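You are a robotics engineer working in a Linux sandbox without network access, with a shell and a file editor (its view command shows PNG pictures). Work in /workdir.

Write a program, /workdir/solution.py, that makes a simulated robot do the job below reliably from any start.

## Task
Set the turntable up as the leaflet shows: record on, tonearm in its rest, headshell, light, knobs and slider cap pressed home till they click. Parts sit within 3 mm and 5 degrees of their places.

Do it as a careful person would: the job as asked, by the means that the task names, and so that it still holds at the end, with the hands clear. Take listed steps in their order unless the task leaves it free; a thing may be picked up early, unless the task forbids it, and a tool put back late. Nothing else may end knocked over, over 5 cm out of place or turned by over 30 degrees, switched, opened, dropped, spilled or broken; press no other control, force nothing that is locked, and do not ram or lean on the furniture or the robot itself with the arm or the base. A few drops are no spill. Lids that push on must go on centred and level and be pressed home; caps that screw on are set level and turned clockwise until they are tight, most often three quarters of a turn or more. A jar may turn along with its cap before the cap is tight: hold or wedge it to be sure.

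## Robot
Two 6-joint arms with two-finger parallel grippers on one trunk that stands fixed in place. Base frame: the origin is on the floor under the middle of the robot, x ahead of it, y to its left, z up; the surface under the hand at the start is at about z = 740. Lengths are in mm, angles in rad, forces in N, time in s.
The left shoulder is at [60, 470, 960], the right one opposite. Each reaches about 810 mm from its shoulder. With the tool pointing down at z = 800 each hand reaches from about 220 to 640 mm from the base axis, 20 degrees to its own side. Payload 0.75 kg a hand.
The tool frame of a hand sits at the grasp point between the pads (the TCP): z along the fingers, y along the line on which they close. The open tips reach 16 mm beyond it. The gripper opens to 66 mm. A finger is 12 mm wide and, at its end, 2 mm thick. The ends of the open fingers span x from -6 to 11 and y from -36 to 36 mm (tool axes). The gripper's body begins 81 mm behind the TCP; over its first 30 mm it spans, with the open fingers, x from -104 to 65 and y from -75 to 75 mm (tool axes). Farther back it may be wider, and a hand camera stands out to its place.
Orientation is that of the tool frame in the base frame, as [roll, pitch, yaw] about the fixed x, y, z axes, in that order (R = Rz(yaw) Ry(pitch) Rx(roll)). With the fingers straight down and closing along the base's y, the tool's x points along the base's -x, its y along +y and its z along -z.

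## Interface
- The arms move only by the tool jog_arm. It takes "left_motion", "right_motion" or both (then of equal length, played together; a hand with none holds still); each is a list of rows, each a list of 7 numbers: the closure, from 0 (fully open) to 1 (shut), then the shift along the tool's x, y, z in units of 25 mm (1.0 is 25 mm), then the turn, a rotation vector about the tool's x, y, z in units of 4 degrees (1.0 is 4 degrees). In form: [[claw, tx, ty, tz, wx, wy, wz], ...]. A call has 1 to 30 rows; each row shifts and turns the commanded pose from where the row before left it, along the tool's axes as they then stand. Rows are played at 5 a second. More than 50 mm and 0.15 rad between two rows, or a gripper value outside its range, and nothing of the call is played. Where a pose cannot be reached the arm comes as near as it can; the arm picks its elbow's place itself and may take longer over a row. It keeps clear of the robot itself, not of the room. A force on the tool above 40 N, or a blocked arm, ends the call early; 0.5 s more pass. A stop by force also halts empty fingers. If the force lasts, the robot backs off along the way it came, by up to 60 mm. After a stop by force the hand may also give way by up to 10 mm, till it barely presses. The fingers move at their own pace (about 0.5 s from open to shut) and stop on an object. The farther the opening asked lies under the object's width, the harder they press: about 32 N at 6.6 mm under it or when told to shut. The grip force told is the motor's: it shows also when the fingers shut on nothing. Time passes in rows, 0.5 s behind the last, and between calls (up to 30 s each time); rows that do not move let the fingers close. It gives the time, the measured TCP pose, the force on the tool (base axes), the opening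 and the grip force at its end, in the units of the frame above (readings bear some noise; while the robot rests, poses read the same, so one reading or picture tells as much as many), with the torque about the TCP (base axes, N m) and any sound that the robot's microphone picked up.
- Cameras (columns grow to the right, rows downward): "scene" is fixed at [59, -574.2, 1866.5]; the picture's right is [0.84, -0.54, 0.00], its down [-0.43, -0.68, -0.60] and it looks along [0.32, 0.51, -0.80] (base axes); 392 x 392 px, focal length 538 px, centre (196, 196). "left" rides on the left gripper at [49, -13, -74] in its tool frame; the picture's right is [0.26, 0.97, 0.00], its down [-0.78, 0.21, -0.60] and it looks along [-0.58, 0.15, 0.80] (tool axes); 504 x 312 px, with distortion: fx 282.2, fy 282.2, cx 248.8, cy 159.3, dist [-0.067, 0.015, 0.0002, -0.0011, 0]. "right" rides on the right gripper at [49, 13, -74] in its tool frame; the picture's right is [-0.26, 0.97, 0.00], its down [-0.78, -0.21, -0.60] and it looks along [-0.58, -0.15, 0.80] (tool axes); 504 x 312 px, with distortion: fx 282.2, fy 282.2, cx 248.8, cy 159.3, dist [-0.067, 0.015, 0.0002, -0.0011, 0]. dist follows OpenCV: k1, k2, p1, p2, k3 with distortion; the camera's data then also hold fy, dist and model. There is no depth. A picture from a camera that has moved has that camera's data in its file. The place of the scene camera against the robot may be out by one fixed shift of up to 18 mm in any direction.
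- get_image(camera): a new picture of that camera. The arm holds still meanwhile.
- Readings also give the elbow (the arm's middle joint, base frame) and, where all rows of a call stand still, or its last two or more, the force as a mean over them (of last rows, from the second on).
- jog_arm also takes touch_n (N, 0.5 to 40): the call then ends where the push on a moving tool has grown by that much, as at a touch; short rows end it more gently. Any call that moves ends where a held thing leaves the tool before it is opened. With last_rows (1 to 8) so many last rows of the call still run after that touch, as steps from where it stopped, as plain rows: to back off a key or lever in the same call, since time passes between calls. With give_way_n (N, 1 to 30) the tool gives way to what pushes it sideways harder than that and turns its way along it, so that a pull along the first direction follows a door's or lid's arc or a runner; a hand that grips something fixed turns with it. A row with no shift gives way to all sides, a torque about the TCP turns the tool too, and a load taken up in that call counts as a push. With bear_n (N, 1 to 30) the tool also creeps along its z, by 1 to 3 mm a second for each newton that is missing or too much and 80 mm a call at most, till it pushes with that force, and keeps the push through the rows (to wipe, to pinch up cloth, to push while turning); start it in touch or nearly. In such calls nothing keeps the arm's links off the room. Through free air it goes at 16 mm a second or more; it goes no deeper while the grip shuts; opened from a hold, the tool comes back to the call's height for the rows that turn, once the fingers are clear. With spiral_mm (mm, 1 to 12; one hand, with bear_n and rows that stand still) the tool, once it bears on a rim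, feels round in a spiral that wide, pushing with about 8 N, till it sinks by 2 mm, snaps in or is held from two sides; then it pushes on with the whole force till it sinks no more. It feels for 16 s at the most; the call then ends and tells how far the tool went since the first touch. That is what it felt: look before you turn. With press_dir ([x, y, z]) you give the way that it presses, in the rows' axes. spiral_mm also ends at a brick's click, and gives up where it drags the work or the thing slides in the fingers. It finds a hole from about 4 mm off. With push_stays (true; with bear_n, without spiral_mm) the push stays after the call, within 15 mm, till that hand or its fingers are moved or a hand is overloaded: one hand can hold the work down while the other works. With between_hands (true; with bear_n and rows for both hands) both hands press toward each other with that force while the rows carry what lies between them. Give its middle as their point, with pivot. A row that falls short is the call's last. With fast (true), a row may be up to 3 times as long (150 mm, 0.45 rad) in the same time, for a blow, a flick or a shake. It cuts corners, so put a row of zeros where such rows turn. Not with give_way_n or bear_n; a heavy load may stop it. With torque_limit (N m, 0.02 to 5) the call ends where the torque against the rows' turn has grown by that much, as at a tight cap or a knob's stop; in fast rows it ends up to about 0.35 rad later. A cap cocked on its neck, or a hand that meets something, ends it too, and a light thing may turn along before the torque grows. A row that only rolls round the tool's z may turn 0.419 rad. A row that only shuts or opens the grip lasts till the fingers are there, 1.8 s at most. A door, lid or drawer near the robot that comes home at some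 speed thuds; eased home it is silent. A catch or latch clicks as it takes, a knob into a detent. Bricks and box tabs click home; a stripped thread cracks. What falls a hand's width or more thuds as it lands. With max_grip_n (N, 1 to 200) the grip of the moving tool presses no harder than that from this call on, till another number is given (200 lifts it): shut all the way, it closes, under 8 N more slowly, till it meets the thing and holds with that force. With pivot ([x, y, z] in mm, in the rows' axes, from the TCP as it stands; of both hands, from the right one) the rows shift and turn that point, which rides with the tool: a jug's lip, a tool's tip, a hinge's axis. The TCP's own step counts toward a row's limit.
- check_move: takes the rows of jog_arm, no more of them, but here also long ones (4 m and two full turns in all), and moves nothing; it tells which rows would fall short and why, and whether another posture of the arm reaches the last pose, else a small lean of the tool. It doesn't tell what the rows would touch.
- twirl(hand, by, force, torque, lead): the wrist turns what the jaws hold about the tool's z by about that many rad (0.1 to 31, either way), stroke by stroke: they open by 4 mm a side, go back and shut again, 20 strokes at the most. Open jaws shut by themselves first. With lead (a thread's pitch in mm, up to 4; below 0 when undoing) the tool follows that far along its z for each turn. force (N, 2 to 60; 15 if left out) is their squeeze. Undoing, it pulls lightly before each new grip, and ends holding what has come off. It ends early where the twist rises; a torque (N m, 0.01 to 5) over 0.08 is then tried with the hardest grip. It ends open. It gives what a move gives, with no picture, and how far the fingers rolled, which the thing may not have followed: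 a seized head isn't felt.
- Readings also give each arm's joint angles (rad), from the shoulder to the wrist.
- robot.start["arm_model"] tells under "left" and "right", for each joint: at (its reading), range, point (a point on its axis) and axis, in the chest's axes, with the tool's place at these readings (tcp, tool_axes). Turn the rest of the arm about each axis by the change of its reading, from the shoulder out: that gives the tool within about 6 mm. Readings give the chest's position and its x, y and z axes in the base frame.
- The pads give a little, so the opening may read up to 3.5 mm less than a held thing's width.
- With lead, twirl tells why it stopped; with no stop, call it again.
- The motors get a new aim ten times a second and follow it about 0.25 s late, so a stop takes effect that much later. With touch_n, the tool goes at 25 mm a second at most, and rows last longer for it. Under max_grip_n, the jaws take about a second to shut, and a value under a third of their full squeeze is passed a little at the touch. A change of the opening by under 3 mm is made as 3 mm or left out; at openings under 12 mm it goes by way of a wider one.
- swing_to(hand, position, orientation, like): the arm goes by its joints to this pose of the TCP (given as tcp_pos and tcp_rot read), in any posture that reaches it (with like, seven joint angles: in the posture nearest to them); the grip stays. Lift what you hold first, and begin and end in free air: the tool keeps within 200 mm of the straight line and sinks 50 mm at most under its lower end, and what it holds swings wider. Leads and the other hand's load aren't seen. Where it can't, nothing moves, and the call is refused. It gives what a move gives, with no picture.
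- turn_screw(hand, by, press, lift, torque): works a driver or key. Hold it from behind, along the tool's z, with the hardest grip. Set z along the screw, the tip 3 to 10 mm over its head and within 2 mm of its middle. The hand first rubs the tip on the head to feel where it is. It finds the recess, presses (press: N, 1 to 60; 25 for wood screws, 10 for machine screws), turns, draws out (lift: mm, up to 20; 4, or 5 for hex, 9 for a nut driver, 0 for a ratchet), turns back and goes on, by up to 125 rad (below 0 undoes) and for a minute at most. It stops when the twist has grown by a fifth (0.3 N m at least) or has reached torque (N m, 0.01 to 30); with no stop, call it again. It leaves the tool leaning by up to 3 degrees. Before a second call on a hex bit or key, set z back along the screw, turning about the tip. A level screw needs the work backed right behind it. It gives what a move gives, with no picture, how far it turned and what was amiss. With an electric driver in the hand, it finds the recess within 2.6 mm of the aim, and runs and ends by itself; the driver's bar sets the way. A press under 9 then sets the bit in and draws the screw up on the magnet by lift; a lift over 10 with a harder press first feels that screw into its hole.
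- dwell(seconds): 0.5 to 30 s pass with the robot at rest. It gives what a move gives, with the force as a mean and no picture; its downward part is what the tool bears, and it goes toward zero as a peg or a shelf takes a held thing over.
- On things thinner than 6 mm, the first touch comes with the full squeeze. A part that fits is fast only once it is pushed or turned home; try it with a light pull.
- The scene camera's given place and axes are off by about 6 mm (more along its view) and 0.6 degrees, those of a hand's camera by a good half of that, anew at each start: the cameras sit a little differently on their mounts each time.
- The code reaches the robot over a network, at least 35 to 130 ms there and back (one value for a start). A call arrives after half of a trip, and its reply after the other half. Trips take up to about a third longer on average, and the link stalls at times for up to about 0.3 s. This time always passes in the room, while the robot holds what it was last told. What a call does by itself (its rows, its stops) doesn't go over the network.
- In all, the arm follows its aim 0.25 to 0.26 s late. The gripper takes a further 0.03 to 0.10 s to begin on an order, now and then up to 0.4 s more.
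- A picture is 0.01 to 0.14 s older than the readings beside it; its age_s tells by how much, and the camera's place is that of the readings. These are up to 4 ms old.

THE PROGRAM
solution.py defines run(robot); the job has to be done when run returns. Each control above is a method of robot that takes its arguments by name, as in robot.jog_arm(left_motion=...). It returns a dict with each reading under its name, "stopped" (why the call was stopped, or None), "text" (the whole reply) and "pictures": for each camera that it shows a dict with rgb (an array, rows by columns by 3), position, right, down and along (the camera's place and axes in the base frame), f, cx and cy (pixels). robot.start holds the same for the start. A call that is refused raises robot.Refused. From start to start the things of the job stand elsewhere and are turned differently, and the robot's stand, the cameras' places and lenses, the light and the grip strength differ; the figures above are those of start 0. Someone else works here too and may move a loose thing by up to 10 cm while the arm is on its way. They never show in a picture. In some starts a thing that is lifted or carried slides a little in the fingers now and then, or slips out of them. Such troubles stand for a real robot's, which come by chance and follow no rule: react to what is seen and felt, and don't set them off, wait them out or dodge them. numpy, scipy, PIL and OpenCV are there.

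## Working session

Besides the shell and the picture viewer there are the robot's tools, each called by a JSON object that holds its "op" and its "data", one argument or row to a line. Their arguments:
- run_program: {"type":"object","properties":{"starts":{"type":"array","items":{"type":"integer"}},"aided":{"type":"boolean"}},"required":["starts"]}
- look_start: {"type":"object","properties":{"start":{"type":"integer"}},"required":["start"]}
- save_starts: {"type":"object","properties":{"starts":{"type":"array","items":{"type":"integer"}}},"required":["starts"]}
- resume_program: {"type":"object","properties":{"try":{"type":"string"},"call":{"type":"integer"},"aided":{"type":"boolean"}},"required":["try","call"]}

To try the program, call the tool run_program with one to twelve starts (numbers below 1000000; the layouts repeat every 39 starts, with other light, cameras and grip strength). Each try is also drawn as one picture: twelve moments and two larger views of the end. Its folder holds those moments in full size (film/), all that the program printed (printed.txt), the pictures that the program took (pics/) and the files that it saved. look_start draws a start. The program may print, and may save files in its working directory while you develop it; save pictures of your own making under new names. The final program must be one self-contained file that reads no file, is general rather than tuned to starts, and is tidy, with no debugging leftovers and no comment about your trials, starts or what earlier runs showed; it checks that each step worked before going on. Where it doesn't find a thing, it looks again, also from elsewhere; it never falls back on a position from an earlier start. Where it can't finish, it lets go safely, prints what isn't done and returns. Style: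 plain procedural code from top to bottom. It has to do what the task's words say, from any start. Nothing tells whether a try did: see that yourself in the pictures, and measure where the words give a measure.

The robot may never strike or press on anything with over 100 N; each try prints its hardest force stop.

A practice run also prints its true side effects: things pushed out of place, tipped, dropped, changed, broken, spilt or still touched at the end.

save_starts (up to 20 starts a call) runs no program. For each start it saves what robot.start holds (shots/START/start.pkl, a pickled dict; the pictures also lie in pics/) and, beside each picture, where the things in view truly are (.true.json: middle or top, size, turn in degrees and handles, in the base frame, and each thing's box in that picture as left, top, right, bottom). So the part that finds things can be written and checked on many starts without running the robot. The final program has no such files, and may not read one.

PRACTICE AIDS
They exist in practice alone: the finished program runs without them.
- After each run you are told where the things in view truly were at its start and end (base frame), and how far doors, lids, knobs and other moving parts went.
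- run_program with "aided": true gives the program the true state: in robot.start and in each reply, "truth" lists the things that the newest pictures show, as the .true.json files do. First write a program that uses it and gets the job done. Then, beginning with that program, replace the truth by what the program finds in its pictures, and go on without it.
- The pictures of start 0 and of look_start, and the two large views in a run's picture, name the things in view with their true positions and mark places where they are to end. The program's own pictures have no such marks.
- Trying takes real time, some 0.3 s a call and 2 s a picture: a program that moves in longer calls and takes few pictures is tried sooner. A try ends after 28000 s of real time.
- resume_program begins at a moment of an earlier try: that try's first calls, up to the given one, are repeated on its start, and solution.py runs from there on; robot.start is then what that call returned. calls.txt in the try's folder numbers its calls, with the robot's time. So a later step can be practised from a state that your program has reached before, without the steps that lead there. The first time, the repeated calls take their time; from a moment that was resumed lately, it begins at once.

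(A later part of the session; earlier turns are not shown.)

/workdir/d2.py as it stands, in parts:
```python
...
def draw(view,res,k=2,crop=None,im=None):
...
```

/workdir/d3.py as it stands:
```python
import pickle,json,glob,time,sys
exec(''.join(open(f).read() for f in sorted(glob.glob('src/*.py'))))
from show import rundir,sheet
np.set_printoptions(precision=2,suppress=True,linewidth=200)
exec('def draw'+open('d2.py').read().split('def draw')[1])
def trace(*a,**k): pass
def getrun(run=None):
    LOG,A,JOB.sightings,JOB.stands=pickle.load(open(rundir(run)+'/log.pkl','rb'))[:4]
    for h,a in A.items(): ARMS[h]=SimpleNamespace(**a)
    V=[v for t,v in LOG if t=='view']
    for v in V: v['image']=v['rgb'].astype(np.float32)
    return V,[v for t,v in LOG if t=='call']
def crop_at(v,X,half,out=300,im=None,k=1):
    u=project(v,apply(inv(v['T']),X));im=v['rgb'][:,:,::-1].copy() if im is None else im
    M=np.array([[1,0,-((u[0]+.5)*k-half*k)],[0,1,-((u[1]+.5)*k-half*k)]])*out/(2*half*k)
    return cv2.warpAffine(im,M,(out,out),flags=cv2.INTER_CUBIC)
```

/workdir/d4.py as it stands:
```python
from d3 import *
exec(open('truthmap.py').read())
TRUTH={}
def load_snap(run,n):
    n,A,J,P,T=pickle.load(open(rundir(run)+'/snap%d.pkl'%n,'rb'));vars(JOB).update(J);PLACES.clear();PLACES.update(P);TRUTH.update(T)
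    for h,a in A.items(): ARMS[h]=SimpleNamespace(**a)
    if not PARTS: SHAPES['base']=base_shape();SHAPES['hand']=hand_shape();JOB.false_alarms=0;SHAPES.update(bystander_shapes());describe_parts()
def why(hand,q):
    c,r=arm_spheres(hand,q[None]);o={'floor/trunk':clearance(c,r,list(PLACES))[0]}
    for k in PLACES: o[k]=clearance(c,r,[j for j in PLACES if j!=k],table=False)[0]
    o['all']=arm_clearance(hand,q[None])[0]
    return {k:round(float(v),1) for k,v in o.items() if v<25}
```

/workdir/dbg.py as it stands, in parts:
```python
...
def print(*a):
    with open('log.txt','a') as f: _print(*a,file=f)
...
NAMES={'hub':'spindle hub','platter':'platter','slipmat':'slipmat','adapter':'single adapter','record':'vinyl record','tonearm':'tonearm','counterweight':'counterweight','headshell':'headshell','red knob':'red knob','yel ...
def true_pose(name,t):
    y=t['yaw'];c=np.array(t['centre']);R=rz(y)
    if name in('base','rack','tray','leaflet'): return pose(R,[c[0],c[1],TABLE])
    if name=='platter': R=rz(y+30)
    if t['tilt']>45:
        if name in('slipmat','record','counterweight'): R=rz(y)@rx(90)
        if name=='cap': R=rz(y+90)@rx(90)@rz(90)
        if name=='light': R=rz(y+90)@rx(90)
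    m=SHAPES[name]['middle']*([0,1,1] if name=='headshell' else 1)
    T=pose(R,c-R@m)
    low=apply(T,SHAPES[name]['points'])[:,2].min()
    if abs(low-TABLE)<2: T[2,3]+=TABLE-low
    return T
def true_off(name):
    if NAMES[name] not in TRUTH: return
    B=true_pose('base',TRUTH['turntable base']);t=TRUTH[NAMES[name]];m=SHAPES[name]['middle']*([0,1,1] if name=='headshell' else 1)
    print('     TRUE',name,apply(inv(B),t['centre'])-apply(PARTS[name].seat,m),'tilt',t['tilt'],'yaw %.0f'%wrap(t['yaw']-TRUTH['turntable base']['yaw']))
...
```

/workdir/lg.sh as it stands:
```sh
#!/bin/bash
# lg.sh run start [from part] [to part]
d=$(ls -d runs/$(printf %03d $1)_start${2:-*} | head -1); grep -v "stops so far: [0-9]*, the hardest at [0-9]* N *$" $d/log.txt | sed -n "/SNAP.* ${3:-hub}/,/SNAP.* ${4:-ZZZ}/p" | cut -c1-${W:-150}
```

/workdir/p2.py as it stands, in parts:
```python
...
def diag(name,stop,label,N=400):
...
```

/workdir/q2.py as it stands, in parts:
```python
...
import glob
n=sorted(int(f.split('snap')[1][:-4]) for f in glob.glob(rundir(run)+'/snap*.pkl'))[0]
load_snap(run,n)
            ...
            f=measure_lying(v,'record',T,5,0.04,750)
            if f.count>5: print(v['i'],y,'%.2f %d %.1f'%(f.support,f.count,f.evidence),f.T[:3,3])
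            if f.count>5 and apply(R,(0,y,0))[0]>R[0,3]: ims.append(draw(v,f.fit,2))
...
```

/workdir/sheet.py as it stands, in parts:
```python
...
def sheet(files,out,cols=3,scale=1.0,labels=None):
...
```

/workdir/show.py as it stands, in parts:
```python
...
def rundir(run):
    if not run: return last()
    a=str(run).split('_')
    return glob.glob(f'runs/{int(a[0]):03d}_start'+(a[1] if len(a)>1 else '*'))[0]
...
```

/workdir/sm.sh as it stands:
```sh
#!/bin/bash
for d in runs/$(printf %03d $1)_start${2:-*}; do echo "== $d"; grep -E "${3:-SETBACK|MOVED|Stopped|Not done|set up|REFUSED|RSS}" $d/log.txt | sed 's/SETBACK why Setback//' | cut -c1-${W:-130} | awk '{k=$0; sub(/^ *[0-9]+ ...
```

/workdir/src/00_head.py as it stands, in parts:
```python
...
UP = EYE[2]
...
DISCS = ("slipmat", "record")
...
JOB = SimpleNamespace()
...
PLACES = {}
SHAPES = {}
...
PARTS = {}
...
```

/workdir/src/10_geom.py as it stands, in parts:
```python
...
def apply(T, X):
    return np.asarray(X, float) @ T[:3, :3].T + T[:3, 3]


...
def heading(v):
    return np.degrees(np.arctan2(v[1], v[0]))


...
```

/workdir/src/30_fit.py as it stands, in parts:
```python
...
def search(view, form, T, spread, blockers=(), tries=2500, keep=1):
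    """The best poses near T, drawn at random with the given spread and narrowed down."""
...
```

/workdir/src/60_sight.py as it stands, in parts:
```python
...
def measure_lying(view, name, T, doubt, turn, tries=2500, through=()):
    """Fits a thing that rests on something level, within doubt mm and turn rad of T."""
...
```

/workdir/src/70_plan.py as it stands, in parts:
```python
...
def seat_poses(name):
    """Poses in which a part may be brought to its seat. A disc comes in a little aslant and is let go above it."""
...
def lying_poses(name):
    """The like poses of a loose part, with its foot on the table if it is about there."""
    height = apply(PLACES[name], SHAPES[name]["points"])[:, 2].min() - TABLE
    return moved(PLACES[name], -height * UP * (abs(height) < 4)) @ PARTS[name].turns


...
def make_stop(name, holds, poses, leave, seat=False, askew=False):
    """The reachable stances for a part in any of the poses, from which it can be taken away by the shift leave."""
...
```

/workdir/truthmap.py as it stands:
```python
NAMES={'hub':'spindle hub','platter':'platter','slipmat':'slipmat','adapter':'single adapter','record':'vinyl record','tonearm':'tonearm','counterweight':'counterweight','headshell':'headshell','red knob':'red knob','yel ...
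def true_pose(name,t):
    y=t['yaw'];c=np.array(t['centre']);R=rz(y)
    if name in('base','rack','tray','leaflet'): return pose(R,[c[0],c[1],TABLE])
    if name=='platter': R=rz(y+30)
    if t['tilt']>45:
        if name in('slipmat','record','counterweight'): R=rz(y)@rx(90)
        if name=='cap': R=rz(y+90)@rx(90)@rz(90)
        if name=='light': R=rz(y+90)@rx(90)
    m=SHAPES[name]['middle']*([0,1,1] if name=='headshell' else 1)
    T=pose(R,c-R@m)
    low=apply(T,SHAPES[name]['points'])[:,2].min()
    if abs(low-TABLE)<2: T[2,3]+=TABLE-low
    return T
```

```bash
cd /workdir; ./sm.sh 43 '*' "SETBACK|MOVED|Stopped|Not done|set up|REFUSED|CRASH|look again|towed|force on" | cut -c1-200; cat > fin.sh <<'E'
#!/bin/bash
# worst true offsets at the end
for d in runs/$(printf %03d $1)_start*; do echo -n "$d: "; sed -n '/^END/,$p' $d/log.txt | python -c "
import sys,re
o=[]
for l in sys.stdin:
    m=re.match(r'\s*TRUE (.*?) \[(.*)\] tilt (\S+) yaw (\S+)',l)
    if m:
        v=[float(x) for x in m[2].split()];d=sum(x*x for x in v)**.5;y=float(m[4])
        if d>1.8 or m[1] in('cap','tonearm','headshell') and abs((y+90)%180-90)>2.5: o.append('%s %s yaw %s'%(m[1],v,m[4]))
print(o)"; done
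E
chmod +x fin.sh; ./fin.sh 43; ./fin.sh 42
```

```text
== runs/043_start127
  80   86 look again name record
 338  587 towed thing base wanted [-27.8 -27.4 0.0] way [-26.2 -22.3 0.0] turn 2.5
 406  708 ('no clear way for the arm')
   (x2)
     MOVED 466 red knob [-39.  89.   0.] turn -4 tilt 0
 470  809 SETBACK why Missing('red knob')
The turntable is set up.
== runs/043_start152
     MOVED 105 platter [-1. 54.  0.] turn -1 tilt 0
     MOVED 106 platter [-1. 35.  0.] turn 0 tilt 0
 109  159 SETBACK why Missing('platter')
 232  368 towed thing rack wanted [-27.6 4.7 0.0] way [-26.4 4.6 -1.1] turn -19.9
     MOVED 241 vinyl record [4. 8. 0.] turn 1 tilt 92
     MOVED 241 record rack [3. 5. 0.] turn 1 tilt 0
     MOVED 245 vinyl record [-2. -6.  0.] turn 0 tilt 90
     MOVED 246 vinyl record [-8. -3. -2.] turn -1 tilt 92
 247  389 ("the fingers didn't shut on the record as they should")
 252  398 ('the record has been moved')
 352  562 towed thing base wanted [0.6 -40.4 -0.0] way [-1.3 -28.6 0.0] turn 8.3
 379  610 towed thing base wanted [-26.8 0.7 0.0] way [-14.0 -4.2 0.0] turn -4.8
     MOVED 484 tonearm [-1.  1. -4.] turn -1 tilt 90
 644 1044 towed thing base wanted [35.4 53.5 0.0] way [27.1 36.1 0.0] turn -10.3
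 748 1213 towed thing base wanted [-40.1 24.9 0.0] way [-34.4 18.6 0.0] turn -9.1
The turntable is set up.
== runs/043_start206
     MOVED 147 vinyl record [-1. -6.  0.] turn 0 tilt 91
The turntable is set up.
== runs/043_start207
The turntable is set up.
== runs/043_start208
 214  331 ('the record has been moved')
The turntable is set up.
== runs/043_start209
 289  478 ('a pose is out of reach')
   (x2)
     MOVED 360 tonearm [-1.  1.  4.] turn 2 tilt 88
     MOVED 361 tonearm [ 1. -1. -4.] turn -2 tilt 90
 422  702 ("the part doesn't go in")
 477  780 ("the headshell didn't click")
 478  782 ('the hand was stopped')
 523  872 towed thing base wanted [-28.0 27.6 0.0] way [-22.7 29.6 0.0] turn 3.0
 666 1133 ('a swing went astray')
     call 800 jog_arm stopped in row 3 (right hand): the force on the tool passed its limit at 45 N (the readings are from after t
 800 1364 ('the hand was stopped')
The turntable is set up.
== runs/043_start210
     MOVED 156 vinyl record [-2. -6.  0.] turn 0 tilt 91
 594  991 ("the part doesn't go in")
The turntable is set up.
== runs/043_start211
 420  718 ("the part doesn't go in")
     call 431 swing_to stopped (right hand): the force on the tool passed its limit at 40 N (the readings are from after the stop)
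   (x2)
The turntable is set up.
== runs/043_start212
     MOVED 79 turntable base [-4. 52.  0.] turn 0 tilt 0
 145  235 SETBACK why Missing('base')
 155  248 SETBACK why Missing('platter')
 200  325 ('there is no way to bring the platter to its place')
   (x7)
Stopped: no headway with the platter (there is no way to bring the platter to its place)
Not done: platter, slipmat, adapter, record, tonearm, counterweight, headshell, red knob, yellow knob, blue knob, cap, light
== runs/043_start213
 130  186 ('a swing went astray')
 269  436 ('there is no way to bring the tonearm to its place')
   (x9)
Stopped: no headway with the tonearm (there is no way to bring the tonearm to its place)
Not done: tonearm, counterweight, headshell, red knob, yellow knob, blue knob, cap, light
== runs/043_start214
  99  142 ('a swing went astray')
 251  391 ('the hand was stopped')
 602  978 towed thing base wanted [-28.4 -28.4 0.0] way [-22.1 -19.4 0.0] turn 8.4
 631 1051 towed thing base wanted [-17.8 19.3 0.0] way [-15.2 9.5 0.0] turn -6.2
The turntable is set up.
== runs/043_start215
The turntable is set up.
runs/043_start127: ['red knob [0.1, -1.83, -0.4] yaw 3']
runs/043_start152: ['counterweight [-0.95, 2.18, -0.3] yaw 1', 'headshell [1.07, 1.51, -0.83] yaw 1', 'blue knob [0.19, 1.75, -0.4] yaw 59']
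runs/043_start206: []
runs/043_start207: []
runs/043_start208: []
runs/043_start209: []
runs/043_start210: []
runs/043_start211: []
runs/043_start212: ['hub [55.0, 0.0, -2.25] yaw -75']
runs/043_start213: []
runs/043_start214: ['platter [1.42, 1.19, 0.0] yaw 96']
runs/043_start215: []
runs/042_start127: []
runs/042_start131: []
runs/042_start138: []
runs/042_start141: ['counterweight [-0.28, 5.05, -0.3] yaw 1']
runs/042_start142: []
runs/042_start152: ['counterweight [0.15, -3.18, -0.3] yaw 1']
runs/042_start200: ['headshell [0.07, -0.44, -1.83] yaw 0']
runs/042_start201: []
runs/042_start202: ['headshell [1.51, -0.06, -1.83] yaw 1']
runs/042_start203: ['record [-0.72, -1.81, 0.5] yaw 135']
runs/042_start204: ['counterweight [0.86, -1.84, -0.3] yaw 179']
runs/042_start205: []
```

```bash
cd /workdir && ./lg.sh 43 212 hub | head -90
```

```text
SNAP 76 hub
  76   85 PLAN hub 0.8 R15/15(cam below)
     MOVED 79 turntable base [-4. 52.  0.] turn 0 tilt 0
  82  124 hub v25 support 0.88 count 391 surprise 1.3
  84  129 settled miss [-1.1 -0.2 0.0 -0.2 0.1 0.4]
  85  130 shut width 35.2 wanted 36 miss [-0.7 -1.1 0.2 -0.3 0.0 -0.2]
  87  132 hub v26 support 0.90 count 399 surprise 2.0
  87  132 hold change [-1.0 -1.0 -0.5 0.6 0.6 -0.3]
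  91  137 base v27 support 0.15 count 53 surprise 0.5
  93  139 hub v28 support 0.89 count 405 surprise 0.4
  93  139 hold change [0.3 0.0 -0.0 0.2 0.1 -0.2]
  93  139 base v28 support 0.37 count 54 surprise 1.6
  97  145 close miss [-0.6 0.0 0.2 -0.0 -0.1 -0.3]
  99  149 stuck goal 7.0 left 9.8 miss [-2.4 -0.9 0.0 -0.2 0.3 -0.2]
 100  156 in left 2.3 miss [1.0 2.4 -2.3 0.8 -0.5 -0.2]
 102  159 press n 5.0 left -1.6 miss [-0.2 1.3 1.6 0.4 -0.2 -0.1] force [-2.0 -3.5 2.5]
 106  165 base v29 support 0.40 count 53 surprise 1.4
 106  165 hub v29 support 0.81 count 339 surprise 1.6
 106  165 result off [1.2 -0.3 -2.4] tilt 3.0
     TRUE hub [53.    3.   -2.25] tilt 0 yaw -75
SNAP 106 platter
 106  165 PLAN platter 2.3 L23/22(cam below)
 112  173 platter v30 support 0.86 count 597 surprise 1.4
 112  173 platter v30 support 0.66 count 590 surprise 0.7
 112  173 platter v30 support 0.65 count 589 surprise 1.2
 112  173 platter v30 support 0.67 count 585 surprise 0.9
 112  173 platter v30 support 0.67 count 591 surprise 0.7
 112  173 platter v30 support 0.70 count 584 surprise 0.7
 112  173 platter v30 support 0.87 count 599 surprise 2.0
 112  173 platter v30 support 0.86 count 597 surprise 0.2
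 112  173 platter v30 support 0.86 count 598 surprise 2.0
 112  173 platter v30 support 0.73 count 598 surprise 1.1
 112  173 platter v30 support 0.71 count 600 surprise 0.9
 112  173 platter v30 support 0.70 count 598 surprise 0.8
 112  173 platter v30 support 0.69 count 591 surprise 0.9
 114  179 settled miss [0.1 -0.5 1.0 0.1 -0.1 -0.2]
 115  181 shut width 55.7 wanted 55.4 miss [0.1 -0.3 1.0 0.1 -0.1 -0.2]
 117  183 platter v31 support 0.84 count 476 surprise 0.3
 117  183 hold change [0.2 -0.0 -0.3 0.3 -0.0 0.2]
 121  189 base v32 support 0.49 count 35 surprise 0.3
 123  191 platter v33 support 0.77 count 476 surprise 0.4
 123  191 hold change [0.5 -0.2 -0.0 -0.1 -0.0 -0.1]
 123  191 base v33 support 0.64 count 14 surprise 0.3
 123  191 hub v33 support 0.82 count 50 surprise 1.9
 123  191 host change [1.1 0.7 0.2 0.1 0.0 140.1]
 135  209 close miss [2.4 -2.1 5.8 -0.5 -0.4 0.3]
 136  210 stuck goal 4.7 left 7.7 miss [-0.6 0.8 0.0 -0.0 0.1 0.3]
 138  219 stuck goal 0 left 2.5 miss [-2.0 -0.9 0.0 -0.1 0.0 -0.2]
 139  225 in left -0.4 miss [-2.3 -2.7 0.4 -0.1 -0.0 -0.4]
 141  229 press n 5.0 left -0.6 miss [-1.2 -3.9 0.6 -0.5 -0.3 -0.0] force [-2.8 4.2 8.3]
 145  235 base v34 support 0.14 count 163 surprise 0.9
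 145  235 base v34 support 0.18 count 172 surprise 2.0
 145  235 SETBACK why Missing('base')
 152  244 base v35 support 0.96 count 437 surprise 0.2
 152  244 PLAN platter 1.5 R30/30(cam below)
 155  248 platter v36 support 0.37 count 594 surprise 2.6
 155  248 platter v36 support 0.36 count 591 surprise 2.5
 155  248 SETBACK why Missing('platter')
 158  253 base v37 support 0.91 count 352 surprise 0.7
 161  260 base v38 support 0.86 count 378 surprise 0.4
 164  267 base v39 support 0.92 count 461 surprise 0.6
 167  271 base v40 support 0.83 count 314 surprise 0.4
 170  275 base v41 support 0.94 count 420 surprise 0.4
 173  281 base v42 support 0.92 count 160 surprise 0.4
 176  286 base v43 support 0.84 count 304 surprise 0.4
 179  290 base v44 support 1.00 count 55 surprise 0.3
 182  295 base v45 support 0.80 count 145 surprise 0.3
 185  300 base v46 support 0.68 count 28 surprise 0.7
 188  306 base v47 support 0.97 count 464 surprise 0.8
 191  312 base v48 support 1.00 count 24 surprise 0.5
 194  317 base v49 support 0.00 count 0 surprise 0.0
 197  322 base v50 support 0.00 count 0 surprise 0.0
 200  325 base v51 support 1.00 count 66 surprise 0.3
 200  325 PLAN platter inf 
 200  325 PLAN platter inf 
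 200  325 PLAN platter inf 
 200  325 PLAN platter inf 
 200  325 PLAN platter inf 
 200  325 PLAN platter inf 
 200  325 PLAN platter inf 
 200  325 SETBACK why Setback('there is no way to bring the platter to its place')
 200  325 PLAN platter inf 
 200  325 PLAN platter inf 
 200  325 PLAN platter inf 
 200  325 PLAN platter inf 
 200  325 PLAN platter inf 
 200  325 PLAN platter inf 
 200  325 PLAN platter inf 
 200  325 SETBACK why Setback('there is no way to bring the platter to its place')
 200  325 PLAN platter inf 
```

```bash
cd /workdir && cat > q5.py <<'E'
import glob,re,collections
S=collections.defaultdict(list)
for f in sorted(glob.glob('runs/04[1-3]_*/log.txt')):
    L=open(f).read().split('\n');part=None
    for i,l in enumerate(L):
        if l.startswith('SNAP'): part=l.split(' ',2)[2]
        if re.search(r' close miss',l) and part not in('slipmat','record'):
            b=[];j=i-1
            while j>0 and not re.search('shut width|PLAN|close miss|SETBACK',L[j]):
                m=re.search(r'base v(\d+) support (\S+) count (\d+)',L[j])
                if m: b.insert(0,(float(m[2]),int(m[3])))
                j-=1
            S[part].append((f[5:-8],b))
for p,v in S.items():
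    bad=[(f,b) for f,b in v if not any(s>0.7 and c>=60 for s,c in b)]
    last=[(f,b) for f,b in v if b and not (b[-1][0]>0.7 and b[-1][1]>=60)]
    print(p,len(v),'never confirmed',len(bad),'last unconfirmed',len(last))
    for x in bad[:12]: print('    ',*x)
E
python q5.py
```

```text
hub 37 never confirmed 3 last unconfirmed 8
     041_start144 [(1.0, 49), (0.98, 52)]
     042_start127 [(0.03, 60), (0.68, 131), (0.16, 32)]
     043_start212 [(0.15, 53), (0.37, 54)]
platter 41 never confirmed 26 last unconfirmed 34
     041_start122 [(0.0, 0), (0.41, 64), (0.46, 62), (0.85, 13)]
     041_start127 [(1.0, 16), (1.0, 13)]
     041_start131 [(0.6, 20), (0.68, 15)]
     041_start142 [(1.0, 17), (1.0, 16)]
     041_start142 [(0.0, 0), (1.0, 17)]
     041_start142 [(0.7, 12), (0.0, 0)]
     041_start144 [(1.0, 16), (1.0, 16)]
     041_start152 [(0.94, 36), (0.0, 0)]
     041_start182 [(0.98, 53), (0.68, 37), (0.83, 11)]
     042_start127 [(1.0, 17), (1.0, 12)]
     042_start131 [(1.0, 14), (0.0, 0)]
     042_start142 [(0.89, 18), (1.0, 12)]
adapter 43 never confirmed 3 last unconfirmed 6
     041_start142 [(1.0, 34), (0.85, 30)]
     042_start202 [(0.99, 48), (0.97, 31)]
     043_start207 [(0.98, 56), (0.95, 37)]
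tonearm 36 never confirmed 0 last unconfirmed 0
counterweight 36 never confirmed 6 last unconfirmed 24
     041_start117 [(0.76, 50), (0.0, 11), (0.62, 54)]
     041_start138 [(0.58, 82), (0.6, 83), (0.58, 219), (0.52, 215), (0.41, 65), (0.47, 59)]
     041_start147 [(0.94, 18), (0.86, 58), (0.73, 22)]
     041_start182 [(0.94, 33), (0.68, 85), (0.68, 85), (0.4, 34)]
     042_start205 [(0.94, 35), (0.66, 100), (0.65, 101), (1.0, 16)]
     043_start127 [(1.0, 27), (0.65, 91), (0.68, 92), (0.89, 31)]
headshell 73 never confirmed 11 last unconfirmed 11
     041_start122 [(0.21, 38)]
     041_start127 [(0.74, 50)]
     041_start127 [(0.86, 50)]
     042_start142 [(0.0, 0)]
     042_start200 [(1.0, 38)]
     042_start205 [(0.92, 37)]
     043_start206 [(0.0, 0)]
     043_start207 [(0.0, 0)]
     043_start208 [(0.0, 0)]
     043_start209 [(1.0, 10)]
     043_start211 [(0.0, 0)]
red knob 31 never confirmed 0 last unconfirmed 0
yellow knob 31 never confirmed 0 last unconfirmed 0
blue knob 32 never confirmed 0 last unconfirmed 0
cap 30 never confirmed 0 last unconfirmed 2
light 33 never confirmed 1 last unconfirmed 10
     041_start144 [(0.86, 35), (0.85, 56), (1.0, 27)]
```

```bash
cd /workdir && ./lg.sh 43 213 platter slipmat | grep -v 'platter v' | head -20; ./lg.sh 43 213 tonearm | head -20;  cat p2.py
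```

```text
SNAP 117 platter
 117  164 PLAN platter 1.2 L0/0(cam above)
 126  181 settled miss [-0.8 -0.4 0.7 -0.1 0.4 -0.1]
 127  182 shut width 55.9 wanted 55.4 miss [-0.4 -0.2 0.8 -0.1 0.3 -0.0]
 129  184 hold change [-0.5 0.4 -0.4 0.2 0.1 -0.5]
     call 130 swing_to stopped (left hand): the held thing left the tool; the commanded pose is now the measured one 
 130  186 SETBACK why Setback('a swing went astray')
 135  193 base v36 support 1.00 count 31 surprise 0.4
 135  193 PLAN platter 1.0 L0/0(cam above)
 141  213 settled miss [-0.4 0.2 0.4 -0.1 0.1 -0.0]
 142  214 shut width 55.6 wanted 55.4 miss [-0.2 0.1 0.5 -0.1 0.0 -0.1]
 144  216 hold change [-0.3 -0.2 -0.4 -0.0 0.3 -0.5]
 148  221 base v39 support 0.00 count 0 surprise 0.0
 150  223 hold change [-0.3 0.0 0.0 0.1 0.1 0.0]
 150  223 base v40 support 0.00 count 0 surprise 0.0
 150  223 hub v40 support 0.86 count 189 surprise 1.4
 150  223 host change [-0.5 0.2 -0.5 -0.1 -0.0 -170.2]
 152  228 close miss [0.5 -0.2 0.4 -0.2 0.0 -0.2]
 155  233 in left 1.1 miss [-0.4 0.5 -1.1 0.1 0.1 -0.4]
 157  236 press n 5.0 left 1.1 miss [-0.5 0.4 -1.1 0.1 0.1 0.1] force [-2.7 1.5 7.3]
SNAP 269 tonearm
 269  436 PLAN tonearm inf 
 269  436 PLAN tonearm inf 
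 269  436 PLAN tonearm inf 
 269  436 PLAN tonearm inf 
 269  436 PLAN tonearm inf 
 269  436 PLAN tonearm inf 
 269  436 PLAN tonearm inf 
 269  436 PLAN tonearm inf 
 269  436 SETBACK why Setback('there is no way to bring the tonearm to its place')
 269  436 PLAN tonearm inf 
 269  436 PLAN tonearm inf 
 269  436 PLAN tonearm inf 
 269  436 PLAN tonearm inf 
 269  436 PLAN tonearm inf 
 269  436 PLAN tonearm inf 
 269  436 PLAN tonearm inf 
 269  436 PLAN tonearm inf 
 269  436 SETBACK why Setback('there is no way to bring the tonearm to its place')
 269  436 PLAN tonearm inf 
from p0 import *
def upto(n,name):
    setup(n)
    for k in PARTS:
        if k==name: break
        PLACES[k]=PLACES['base']@PARTS[k].seat;JOB.seated[k]=PARTS[k].seat
def diag(name,stop,label,N=400):
    part=PARTS[name];nh=len(part.widths);o=np.argsort(stop.cost)[:N];c0=stop.cost.copy()
    for k in o: check_stance(name,stop,k,list(ARMS)[stop.way[k]//nh],part.widths[stop.way[k]%nh])
    ok=o[np.isfinite(stop.cost[o])]
    print('  ',label,'stances',len(stop.way),'free',len(ok),'of',len(o),'best %.1f'%(stop.cost[ok].min() if len(ok) else 99),'hands',set((stop.way[ok]//nh).tolist()))
    if len(o) and not len(ok):
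        for k in o[:3]:
            T=stop.tool[k];hand=list(ARMS)[stop.way[k]//nh];w=part.widths[stop.way[k]%nh]+8
            path=np.array([T @ shift(0, 0, -back) for back in (0, 10, 24, STANDOFF)] + [moved(T, stop.leave)])
            print('      ',hand,'z',T[:3,2],'y',T[:3,1],{j:round(float(g),1) for j in ['table',*PLACES] if j!=name for g in [hand_clearance(hand,path,w,[i for i in PLACES if i!=j]).min()] if g<2})
if __name__=='__main__':
  for a in sys.argv[1:]:
    n,name=a.split(':');name=[k for k in ['hub','platter','slipmat','adapter','record','tonearm','counterweight','headshell','red knob','yellow knob','blue knob','cap','light'] if k.startswith(name)][0]
    upto(int(n),name);part=PARTS[name];lift=UP*(42 if name in DISCS else 22)
    print(n,name,'at',PLACES[name][:3,3].round(),'z',PLACES[name][:3,2],'seat',(PLACES['base']@part.seat)[:3,3].round())
    diag(name,make_stop(name,part.holds,PLACES[name]@part.turns,lift,askew=True),'start')
    diag(name,make_stop(name,part.holds,seat_poses(name),PLACES["base"][:3, :3] @ part.way * -(part.engaged + part.hover), seat=True),'seat')
```

```bash
cd /workdir && cat > p4.py <<'E'
# p4.py RUN_START snapN part : why no plan
from d4 import *
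import sys
src=open('p2.py').read();exec(src[src.index('def diag'):src.index("if __name__")])
run,n,name=sys.argv[1],int(sys.argv[2]),sys.argv[3]
load_snap(run,n);part=PARTS[name];lift=UP*(42 if name in DISCS else 22)
for k,T in PLACES.items():
    t=TRUTH.get(NAMES.get(k))
    print(k,apply(T,SHAPES[k]['middle']).round(),'%.0f'%heading(T[:3,0]),T[:3,2].round(2),t and (t['centre'],t['yaw']))
diag(name,make_stop(name,part.holds,lying_poses(name),lift,askew=True),'start')
diag(name,make_stop(name,part.holds,seat_poses(name),PLACES["base"][:3, :3] @ part.way * -(part.engaged + part.hover), seat=True),'seat')
E
python p4.py 43_213 269 tonearm
```

```text
base [444. 118. 780.] -88 [0. 0. 1.] ([439.0, 122.0, 780.0], -87.0)
tray [ 502. -177.  750.] -119 [0. 0. 1.] ([501.0, -172.0, 750.0], -118.0)
leaflet [718.  48. 874.] -95 [0.01 0.   1.  ] ([713.0, 55.0, 873.0], -95.0)
tonearm [631. -96. 754.] 15 [-0.  0.  1.] ([433.0, -81.0, 753.0], -86.0)
counterweight [ 481. -164.  770.] -119 [ 0.88 -0.48  0.  ] ([479.0, -161.0, 770.0], -118.0)
red knob [258. 168. 749.] 1 [ 0. -0.  1.] ([254.0, 169.0, 749.0], 107.0)
yellow knob [234. 225. 749.] 0 [ 0. -0.  1.] ([229.0, 227.0, 749.0], 67.0)
blue knob [ 418. -255.  749.] -1 [-0. -0.  1.] ([417.0, -252.0, 749.0], -165.0)
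cap [211.  34. 747.] 39 [ 0.65 -0.76  0.  ] ([208.0, 35.0, 747.0], -48.0)
light [ 653. -252.  747.] 7 [-0.95  0.32 -0.  ] ([653.0, -246.0, 747.0], 162.0)
headshell [ 313. -133.  749.] -83 [-0.  0.  1.] ([311.0, -125.0, 749.0], -82.0)
rack [557. 396. 760.] 60 [ 0. -0.  1.] ([548.0, 400.0, 760.0], -120.0)
hub [453. 182. 808.] 102 [0. 0. 1.] ([448.0, 186.0, 808.0], 56.0)
platter [453. 182. 799.] -78 [0. 0. 1.] ([448.0, 186.0, 799.0], 13.0)
slipmat [453. 182. 808.] -88 [0. 0. 1.] ([448.0, 187.0, 808.0], 30.0)
adapter [453. 182. 816.] -178 [0. 0. 1.] ([448.0, 187.0, 817.0], -132.0)
record [453. 182. 810.] -88 [0. 0. 1.] ([448.0, 187.0, 810.0], 43.0)
   start stances 36 free 0 of 36 best 99.0 hands set()
       right z [ 0.24  0.67 -0.7 ] y [ 0.96 -0.25  0.09] {'leaflet': -21.8}
       right z [ 0.24  0.67 -0.7 ] y [-0.96  0.25 -0.09] {'leaflet': -21.4}
       right z [ 0.25  0.76 -0.6 ] y [-0.96  0.26 -0.08] {'leaflet': -18.5}
   seat stances 139 free 109 of 139 best 0.5 hands {0, 1}
```

```bash
cd /workdir && cat > q6.py <<'E'
from d4 import *
import sys,glob
run,name=sys.argv[1:3]
V,C=getrun(run)
ns=sorted(int(f.split('snap')[1][:-4]) for f in glob.glob(rundir(run)+'/snap*.pkl'))
for n in ns:
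    load_snap(run,n);print(n,name in PLACES and (apply(PLACES[name],SHAPES[name]['middle']).round(),JOB.evidence.get(name)))
load_snap(run,int(sys.argv[3]))
W=PLACES[name];src=open('dbg.py').read();exec(src[src.index('def true_pose'):src.index('def true_off')])
G=true_pose(name,TRUTH[NAMES[name]]);ims=[]
for v in V:
    if v['n']<=int(sys.argv[3]):
        for lab,T in(('noted',W),('true',G)):
            f=measure_lying(v,name,T,5,0.1,750)
            if f.support>0.6 and f.count>15:
                print(v['i'],v['n'],lab,'%.2f %d %.1f'%(f.support,f.count,f.evidence),f.T[:3,3])
                if lab=='noted' or len(sys.argv)>4: ims.append(draw(v,f.fit,2))
if ims: sheet(ims[-4:],'v/a.png',2,0.65)
E
python q6.py 43_213 tonearm 269
```

```text
87 (array([631., -96., 754.]), np.float64(11.089267700910568))
117 (array([631., -96., 754.]), np.float64(11.089267700910568))
161 (array([631., -96., 754.]), 10)
196 (array([631., -96., 754.]), 10)
230 (array([631., -96., 754.]), 10)
269 (array([631., -96., 754.]), 10)
1 0 true 0.76 147 55.0 [463.72 -71.5  739.09]
2 3 true 0.79 130 50.6 [464.76 -80.67 739.97]
3 7 true 0.89 117 56.8 [453.32 -75.65 739.75]
4 10 noted 0.66 56 14.5 [618.91 -70.18 739.94]
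5 13 true 0.92 131 68.3 [454.38 -76.31 739.62]
6 16 noted 0.79 40 15.4 [620.53 -63.73 739.8 ]
6 16 true 0.74 70 23.6 [453.97 -76.27 739.63]
7 19 noted 0.73 19 6.3 [621.31 -76.79 740.01]
7 19 true 0.96 154 86.6 [454.3  -76.25 739.92]
8 22 true 0.83 169 72.0 [453.91 -75.78 739.65]
10 30 true 0.99 91 53.6 [458.86 -81.62 739.77]
11 33 true 0.81 109 44.6 [458.8  -77.31 739.68]
12 36 noted 0.81 18 7.5 [627.57 -67.41 739.92]
12 36 true 0.95 122 67.4 [459.96 -81.42 739.86]
15 46 noted 0.77 17 6.3 [624.87 -72.13 740.08]
20 63 true 0.86 92 42.2 [460.15 -78.82 739.61]
22 69 true 0.71 131 41.0 [459.76 -82.68 740.07]
23 72 true 0.74 82 28.0 [460.52 -83.74 739.84]
28 87 noted 0.61 26 5.5 [627.01 -63.2  740.18]
28 87 true 0.79 111 43.7 [459.95 -87.49 740.13]
45 186 true 0.82 75 31.3 [459.12 -82.86 739.95]
46 189 true 0.72 73 23.0 [459.89 -83.3  739.74]
47 196 true 0.73 73 23.8 [460.05 -83.55 740.05]
50 214 true 0.97 60 33.9 [446.38 -78.11 740.4 ]
52 230 true 0.84 19 8.4 [459.68 -73.64 739.73]
56 253 true 0.79 75 29.1 [460.48 -83.45 739.92]
57 258 true 0.73 74 24.3 [460.81 -82.73 739.96]
58 269 true 0.77 70 25.6 [459.82 -83.62 739.86]
```

View /workdir/v/a.png

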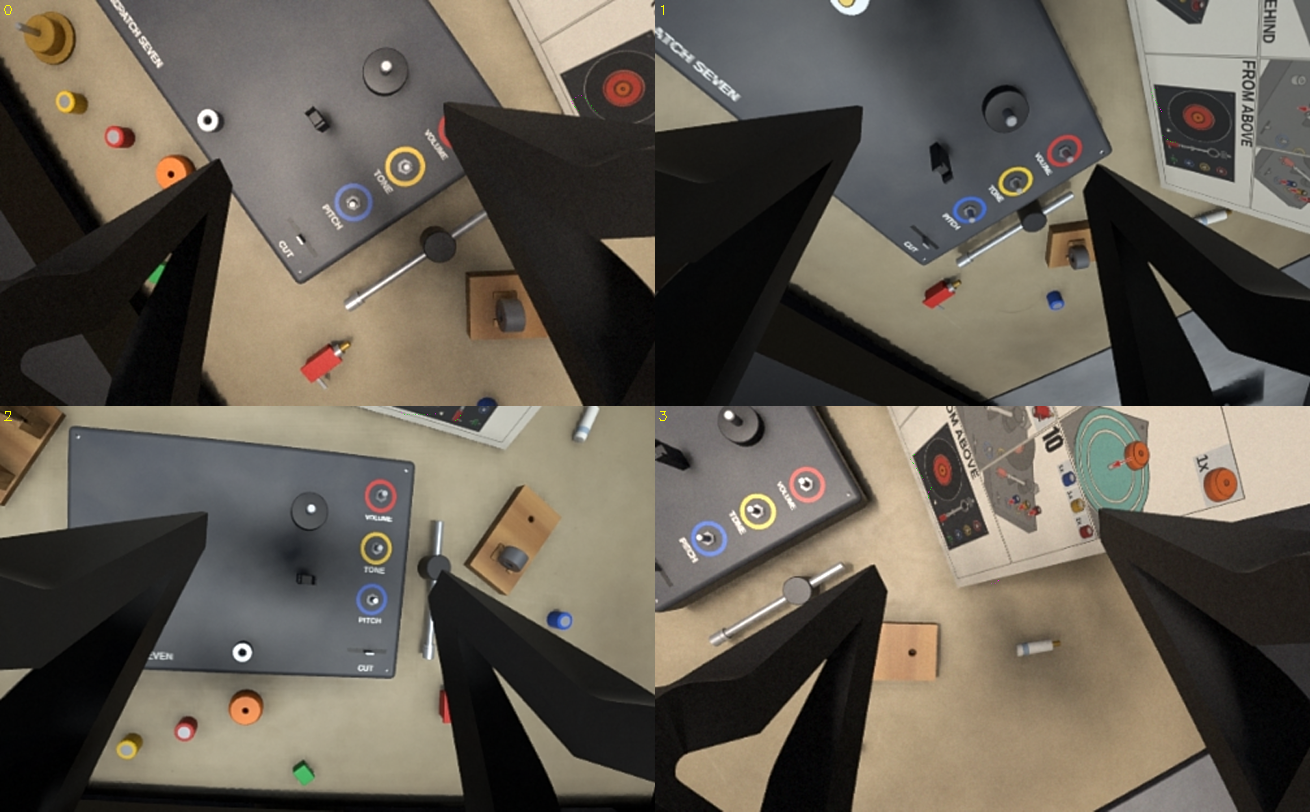

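```bash
cd /workdir && cat src/30_fit.py | sed -n 1,164p; grep -n "LEAST_EVIDENCE" src/*.py
```

```text
# ---------------------------------------------------------------- fitting shapes to pictures

def project(view, X):
    z = np.maximum(X[..., 2], 1e-3)
    x, y = X[..., 0] / z, X[..., 1] / z
    k1, k2, p1, p2, _ = view["dist"]
    r2 = np.minimum(x * x + y * y, 4)
    s = 1 + r2 * (k1 + r2 * k2)
    return np.stack([view["f"] * (x * s + 2 * p1 * x * y + p2 * (r2 + 2 * x * x)) + view["cx"],
                     view["fy"] * (y * s + p1 * (r2 + 2 * y * y) + 2 * p2 * x * y) + view["cy"]], -1)


def rays(view, pixels):
    K = np.array([[view["f"], 0, view["cx"]], [0, view["fy"], view["cy"]], [0, 0, 1]])
    xy = cv2.undistortPoints(np.asarray(pixels, float).reshape(-1, 1, 2), K, view["dist"]).reshape(-1, 2)
    return np.c_[xy, np.ones(len(xy))]


def in_picture(view, pixels, border=2):
    h, w = view["rgb"].shape[:2]
    return ((pixels >= border) & (pixels <= [w - 1 - border, h - 1 - border])).all(-1)


def pick_pixels(image, pixels, way=cv2.INTER_LINEAR):
    maps = pixels.astype(np.float32).reshape(-1, pixels.shape[-2], 2)
    out = cv2.remap(image, maps, None, way, borderMode=cv2.BORDER_REPLICATE)
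    return out.reshape(pixels.shape[:-1] + image.shape[2:])


def outline(view, form, T, blockers=(), most=700):
    """Samples of the visible outline of a shape whose pose in the camera's frame is T."""
    e = form["edges"]
    eye = inv(T)[:3, 3]
    sight = eye - e["mid"]
    a, b = (e["na"] * sight).sum(1), (e["nb"] * sight).sum(1)
    i = np.flatnonzero(np.where(e["printed"], a > 0.12 * norm(sight), a * b < 0) & (e["weight"] > 0))
    Y = apply(T, e["mid"][i])
    at = project(view, Y)
    keep = (Y[:, 2] > 15) & in_picture(view, at, 3)
    i, Y, at = i[keep], Y[keep], at[keep]
    run = project(view, Y + e["run"][i] @ T[:3, :3].T) - at
    length = norm(run)
    gap = max(2.0, length.sum() / most)
    keep = np.diff(np.floor(np.cumsum(length) / gap), prepend=0) > 0
    keep[keep] = ~hidden(e["mid"][i[keep]], eye, form["solids"], -0.25)
    for other, T_other, margin in blockers:
        back = inv(T_other)
        keep[keep] = ~hidden(apply(back, Y[keep]), back[:3, 3], other["solids"], margin)
    i, Y, at, run = i[keep], Y[keep], at[keep], run[keep]
    normal = unit(run[:, ::-1] * [1, -1])
    inward = project(view, Y + 0.2 * unit(e["inner"][i] - e["mid"][i]) @ T[:3, :3].T) - at
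    normal *= np.where((inward * normal).sum(1) > 0, -1, 1)[:, None]
    return dict(X=e["mid"][i], at=at, normal=normal, colour=e["colour"][i], piece=e["piece"][i],
                weight=e["weight"][i])


def tint(rgb):
    """Redness, yellowness and the logarithm of brightness."""
    r, g, b = np.moveaxis(np.maximum(rgb, 0), -1, 0)
    level = (r + g + b) / 3 + 25
    return np.stack([(r - g) / level, ((r + g) / 2 - b) / level, np.log(level - 15)], -1)


def edge_score(change, level, tint_change, colour):
    """How much a change of colour, from inside to outside, looks like the edge of that colour."""
    size = norm(change)
    hint = TINTS[colour]
    gate = np.clip(hint[..., 3] - 6 * (tint_change * hint[..., :3]).sum(-1), 0.03, 1)
    return gate * size / (size + 0.2 * level + 10)


def edge_candidates(view, line, reach):
    """Offsets and scores of the edges that lie across each sample of an outline."""
    s = np.arange(-reach - 1.5, reach + 1.51, 0.5)
    along = line["normal"][:, None, ::-1] * [1, -1]
    at = line["at"][:, None] + s[:, None] * line["normal"][:, None]
    profile = sum(pick_pixels(view["image"], at + k * along, cv2.INTER_CUBIC) for k in (-1, 0, 1)) / 3
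    change = (profile[:, 3:-1] + profile[:, 4:] - profile[:, 1:-3] - profile[:, :-4]) * 0.6
    tints = tint(profile)
    score = edge_score(change, norm(profile[:, 2:-2]), tints[:, 4:] - tints[:, :-4], line["colour"][:, None])
    size = norm(change)
    before, here, after = size[:, :-2], size[:, 1:-1], size[:, 2:]
    peak = (here >= before) & (here > after)
    offset = s[3:-3] + 0.25 * (before - after) / np.minimum(before - 2 * here + after, -1e-6) * peak
    return offset, score[:, 1:-1] * peak


def pixel_motion(view, T, X):
    """How the pictures of points move with a small step of their shape."""
    at = project(view, apply(T, X))
    ways = [np.broadcast_to(a, X.shape) for a in EYE] + [np.cross(a, X) for a in EYE]
    return np.stack([(project(view, apply(T, X + 1e-3 * way)) - at) * 1e3 for way in ways], -1)


def search(view, form, T, spread, blockers=(), tries=2500, keep=1):
    """The best poses near T, drawn at random with the given spread and narrowed down."""
    line = outline(view, form, T, blockers, most=160)
    if len(line["X"]) < 12:
        return [T]
    if "slopes" not in view:
        soft = cv2.GaussianBlur(view["image"], (0, 0), 1.1)
        both = np.dstack([soft, tint(soft)])
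        view["slopes"] = 3 * np.gradient(both, axis=1), 3 * np.gradient(both, axis=0), norm(soft)
    dx, dy, level = view["slopes"]
    motion = pixel_motion(view, T, line["X"]) @ spread
    nx, ny = line["normal"].T[:, None, :, None].astype(np.float32)

    def rate(z):
        at = np.rint(line["at"] + np.einsum("nij,kj->kni", motion, z)).astype(int)
        seen = in_picture(view, at)
        u, v = np.moveaxis(at * seen[..., None], -1, 0)
        change = dx[v, u] * nx + dy[v, u] * ny
        score = edge_score(change[..., :3], level[v, u], change[..., 3:], line["colour"])
        return np.where(seen, score, 0.1) @ line["weight"] / line["weight"].sum() - 0.004 * (z * z).sum(1)

    rng = np.random.default_rng(0)
    z = rng.normal(size=(tries, spread.shape[1]))
    score = np.concatenate([rate(part) for part in np.array_split(z, tries // 400 + 1)])
    best = np.argsort(-score)[:12]
    z, score = z[best], score[best]
    for size in (0.4, 0.25, 0.15, 0.1, 0.05):
        trial = z[:, None] + size * rng.normal(size=(len(z), 30, z.shape[1]))
        trial[:, 0] = z
        rating = rate(trial.reshape(-1, z.shape[1])).reshape(len(z), -1)
        z, score = trial[np.arange(len(z)), rating.argmax(1)], rating.max(1)
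    found = []
    for k in np.argsort(-score):
        if all(norm(motion @ (z[k] - other)).mean() > 3 for other in found):
            found.append(z[k])
    return [T @ step_pose(spread @ x) for x in found[:keep]]


def refine(view, form, T, prior, spread, blockers=(), widths=(2.5, 1.2, 0.7)):
    """Draws the shape's outline onto the picture's edges. Steps from the prior pose are spread @ z."""
    z = np.linalg.lstsq(spread, step_of(inv(prior) @ T), rcond=None)[0]
    result = dict(T=T, support=0.0, count=0, evidence=0.0, information=np.zeros((6, 6)))
    for width in widths:
        T = prior @ step_pose(spread @ z)
        line = outline(view, form, T, blockers)
        if len(line["X"]) < 10:
            return dict(result, support=0.0, evidence=0.0)
        offset, score = edge_candidates(view, line, np.ceil(2.5 * width))
        J = np.einsum("ni,nij->nj", line["normal"], pixel_motion(view, T, line["X"]))
        A, z0, rows = J @ spread, z, np.arange(len(J))
        for w in (width, width, 0.8 * width, 0.7 * width, 0.7 * width):
            miss = offset - (A @ (z - z0))[:, None]
            likely = score ** 2 * np.exp(-0.5 * (miss / w) ** 2)
            best = likely.argmax(1)
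            weight = line["weight"] * likely[rows, best] / (likely[rows, best] + 0.06) / (EDGE_NOISE * max(w, 0.6)) ** 2
            z = z + np.linalg.solve((A.T * weight) @ A + np.eye(len(z)), (A.T * weight) @ miss[rows, best] - z)
        hit = (score * (np.abs(offset - (A @ (z - z0))[:, None]) < 1.0)).max(1)
        good = np.clip((hit - 0.1) / 0.2, 0, 1)
        result = dict(T=prior @ step_pose(spread @ z), support=good @ line["weight"] / line["weight"].sum(),
                      count=len(J), evidence=(good - 0.4) @ line["weight"], information=(J.T * weight) @ J,
                      line=line, good=good, miss=miss[rows, best], surprise=norm(z))
    return result


def fit(view, form, T, spread, blockers=(), tries=2500, keep=2):
    """The pose of a shape in the camera's frame, from a guess T that is known to within the spread."""
    starts = search(view, form, T, spread, blockers, tries, keep)
    return max((refine(view, form, start, T, spread, blockers) for start in starts), key=lambda r: r["evidence"])


src/00_head.py:51:LEAST_EVIDENCE = 10
src/65_find.py:118:                    JOB.evidence.get(other, LEAST_EVIDENCE) for other in [name, *rivals]):
src/80_handle.py:71:    PLACES[arm.held], JOB.evidence[arm.held], arm.held = tool_pose(hand) @ arm.hold, LEAST_EVIDENCE, None
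src/90_job.py:8:    PLACES[name], JOB.evidence[name] = T, LEAST_EVIDENCE
src/90_job.py:97:        JOB.evidence = dict.fromkeys(JOB.evidence, LEAST_EVIDENCE)
```

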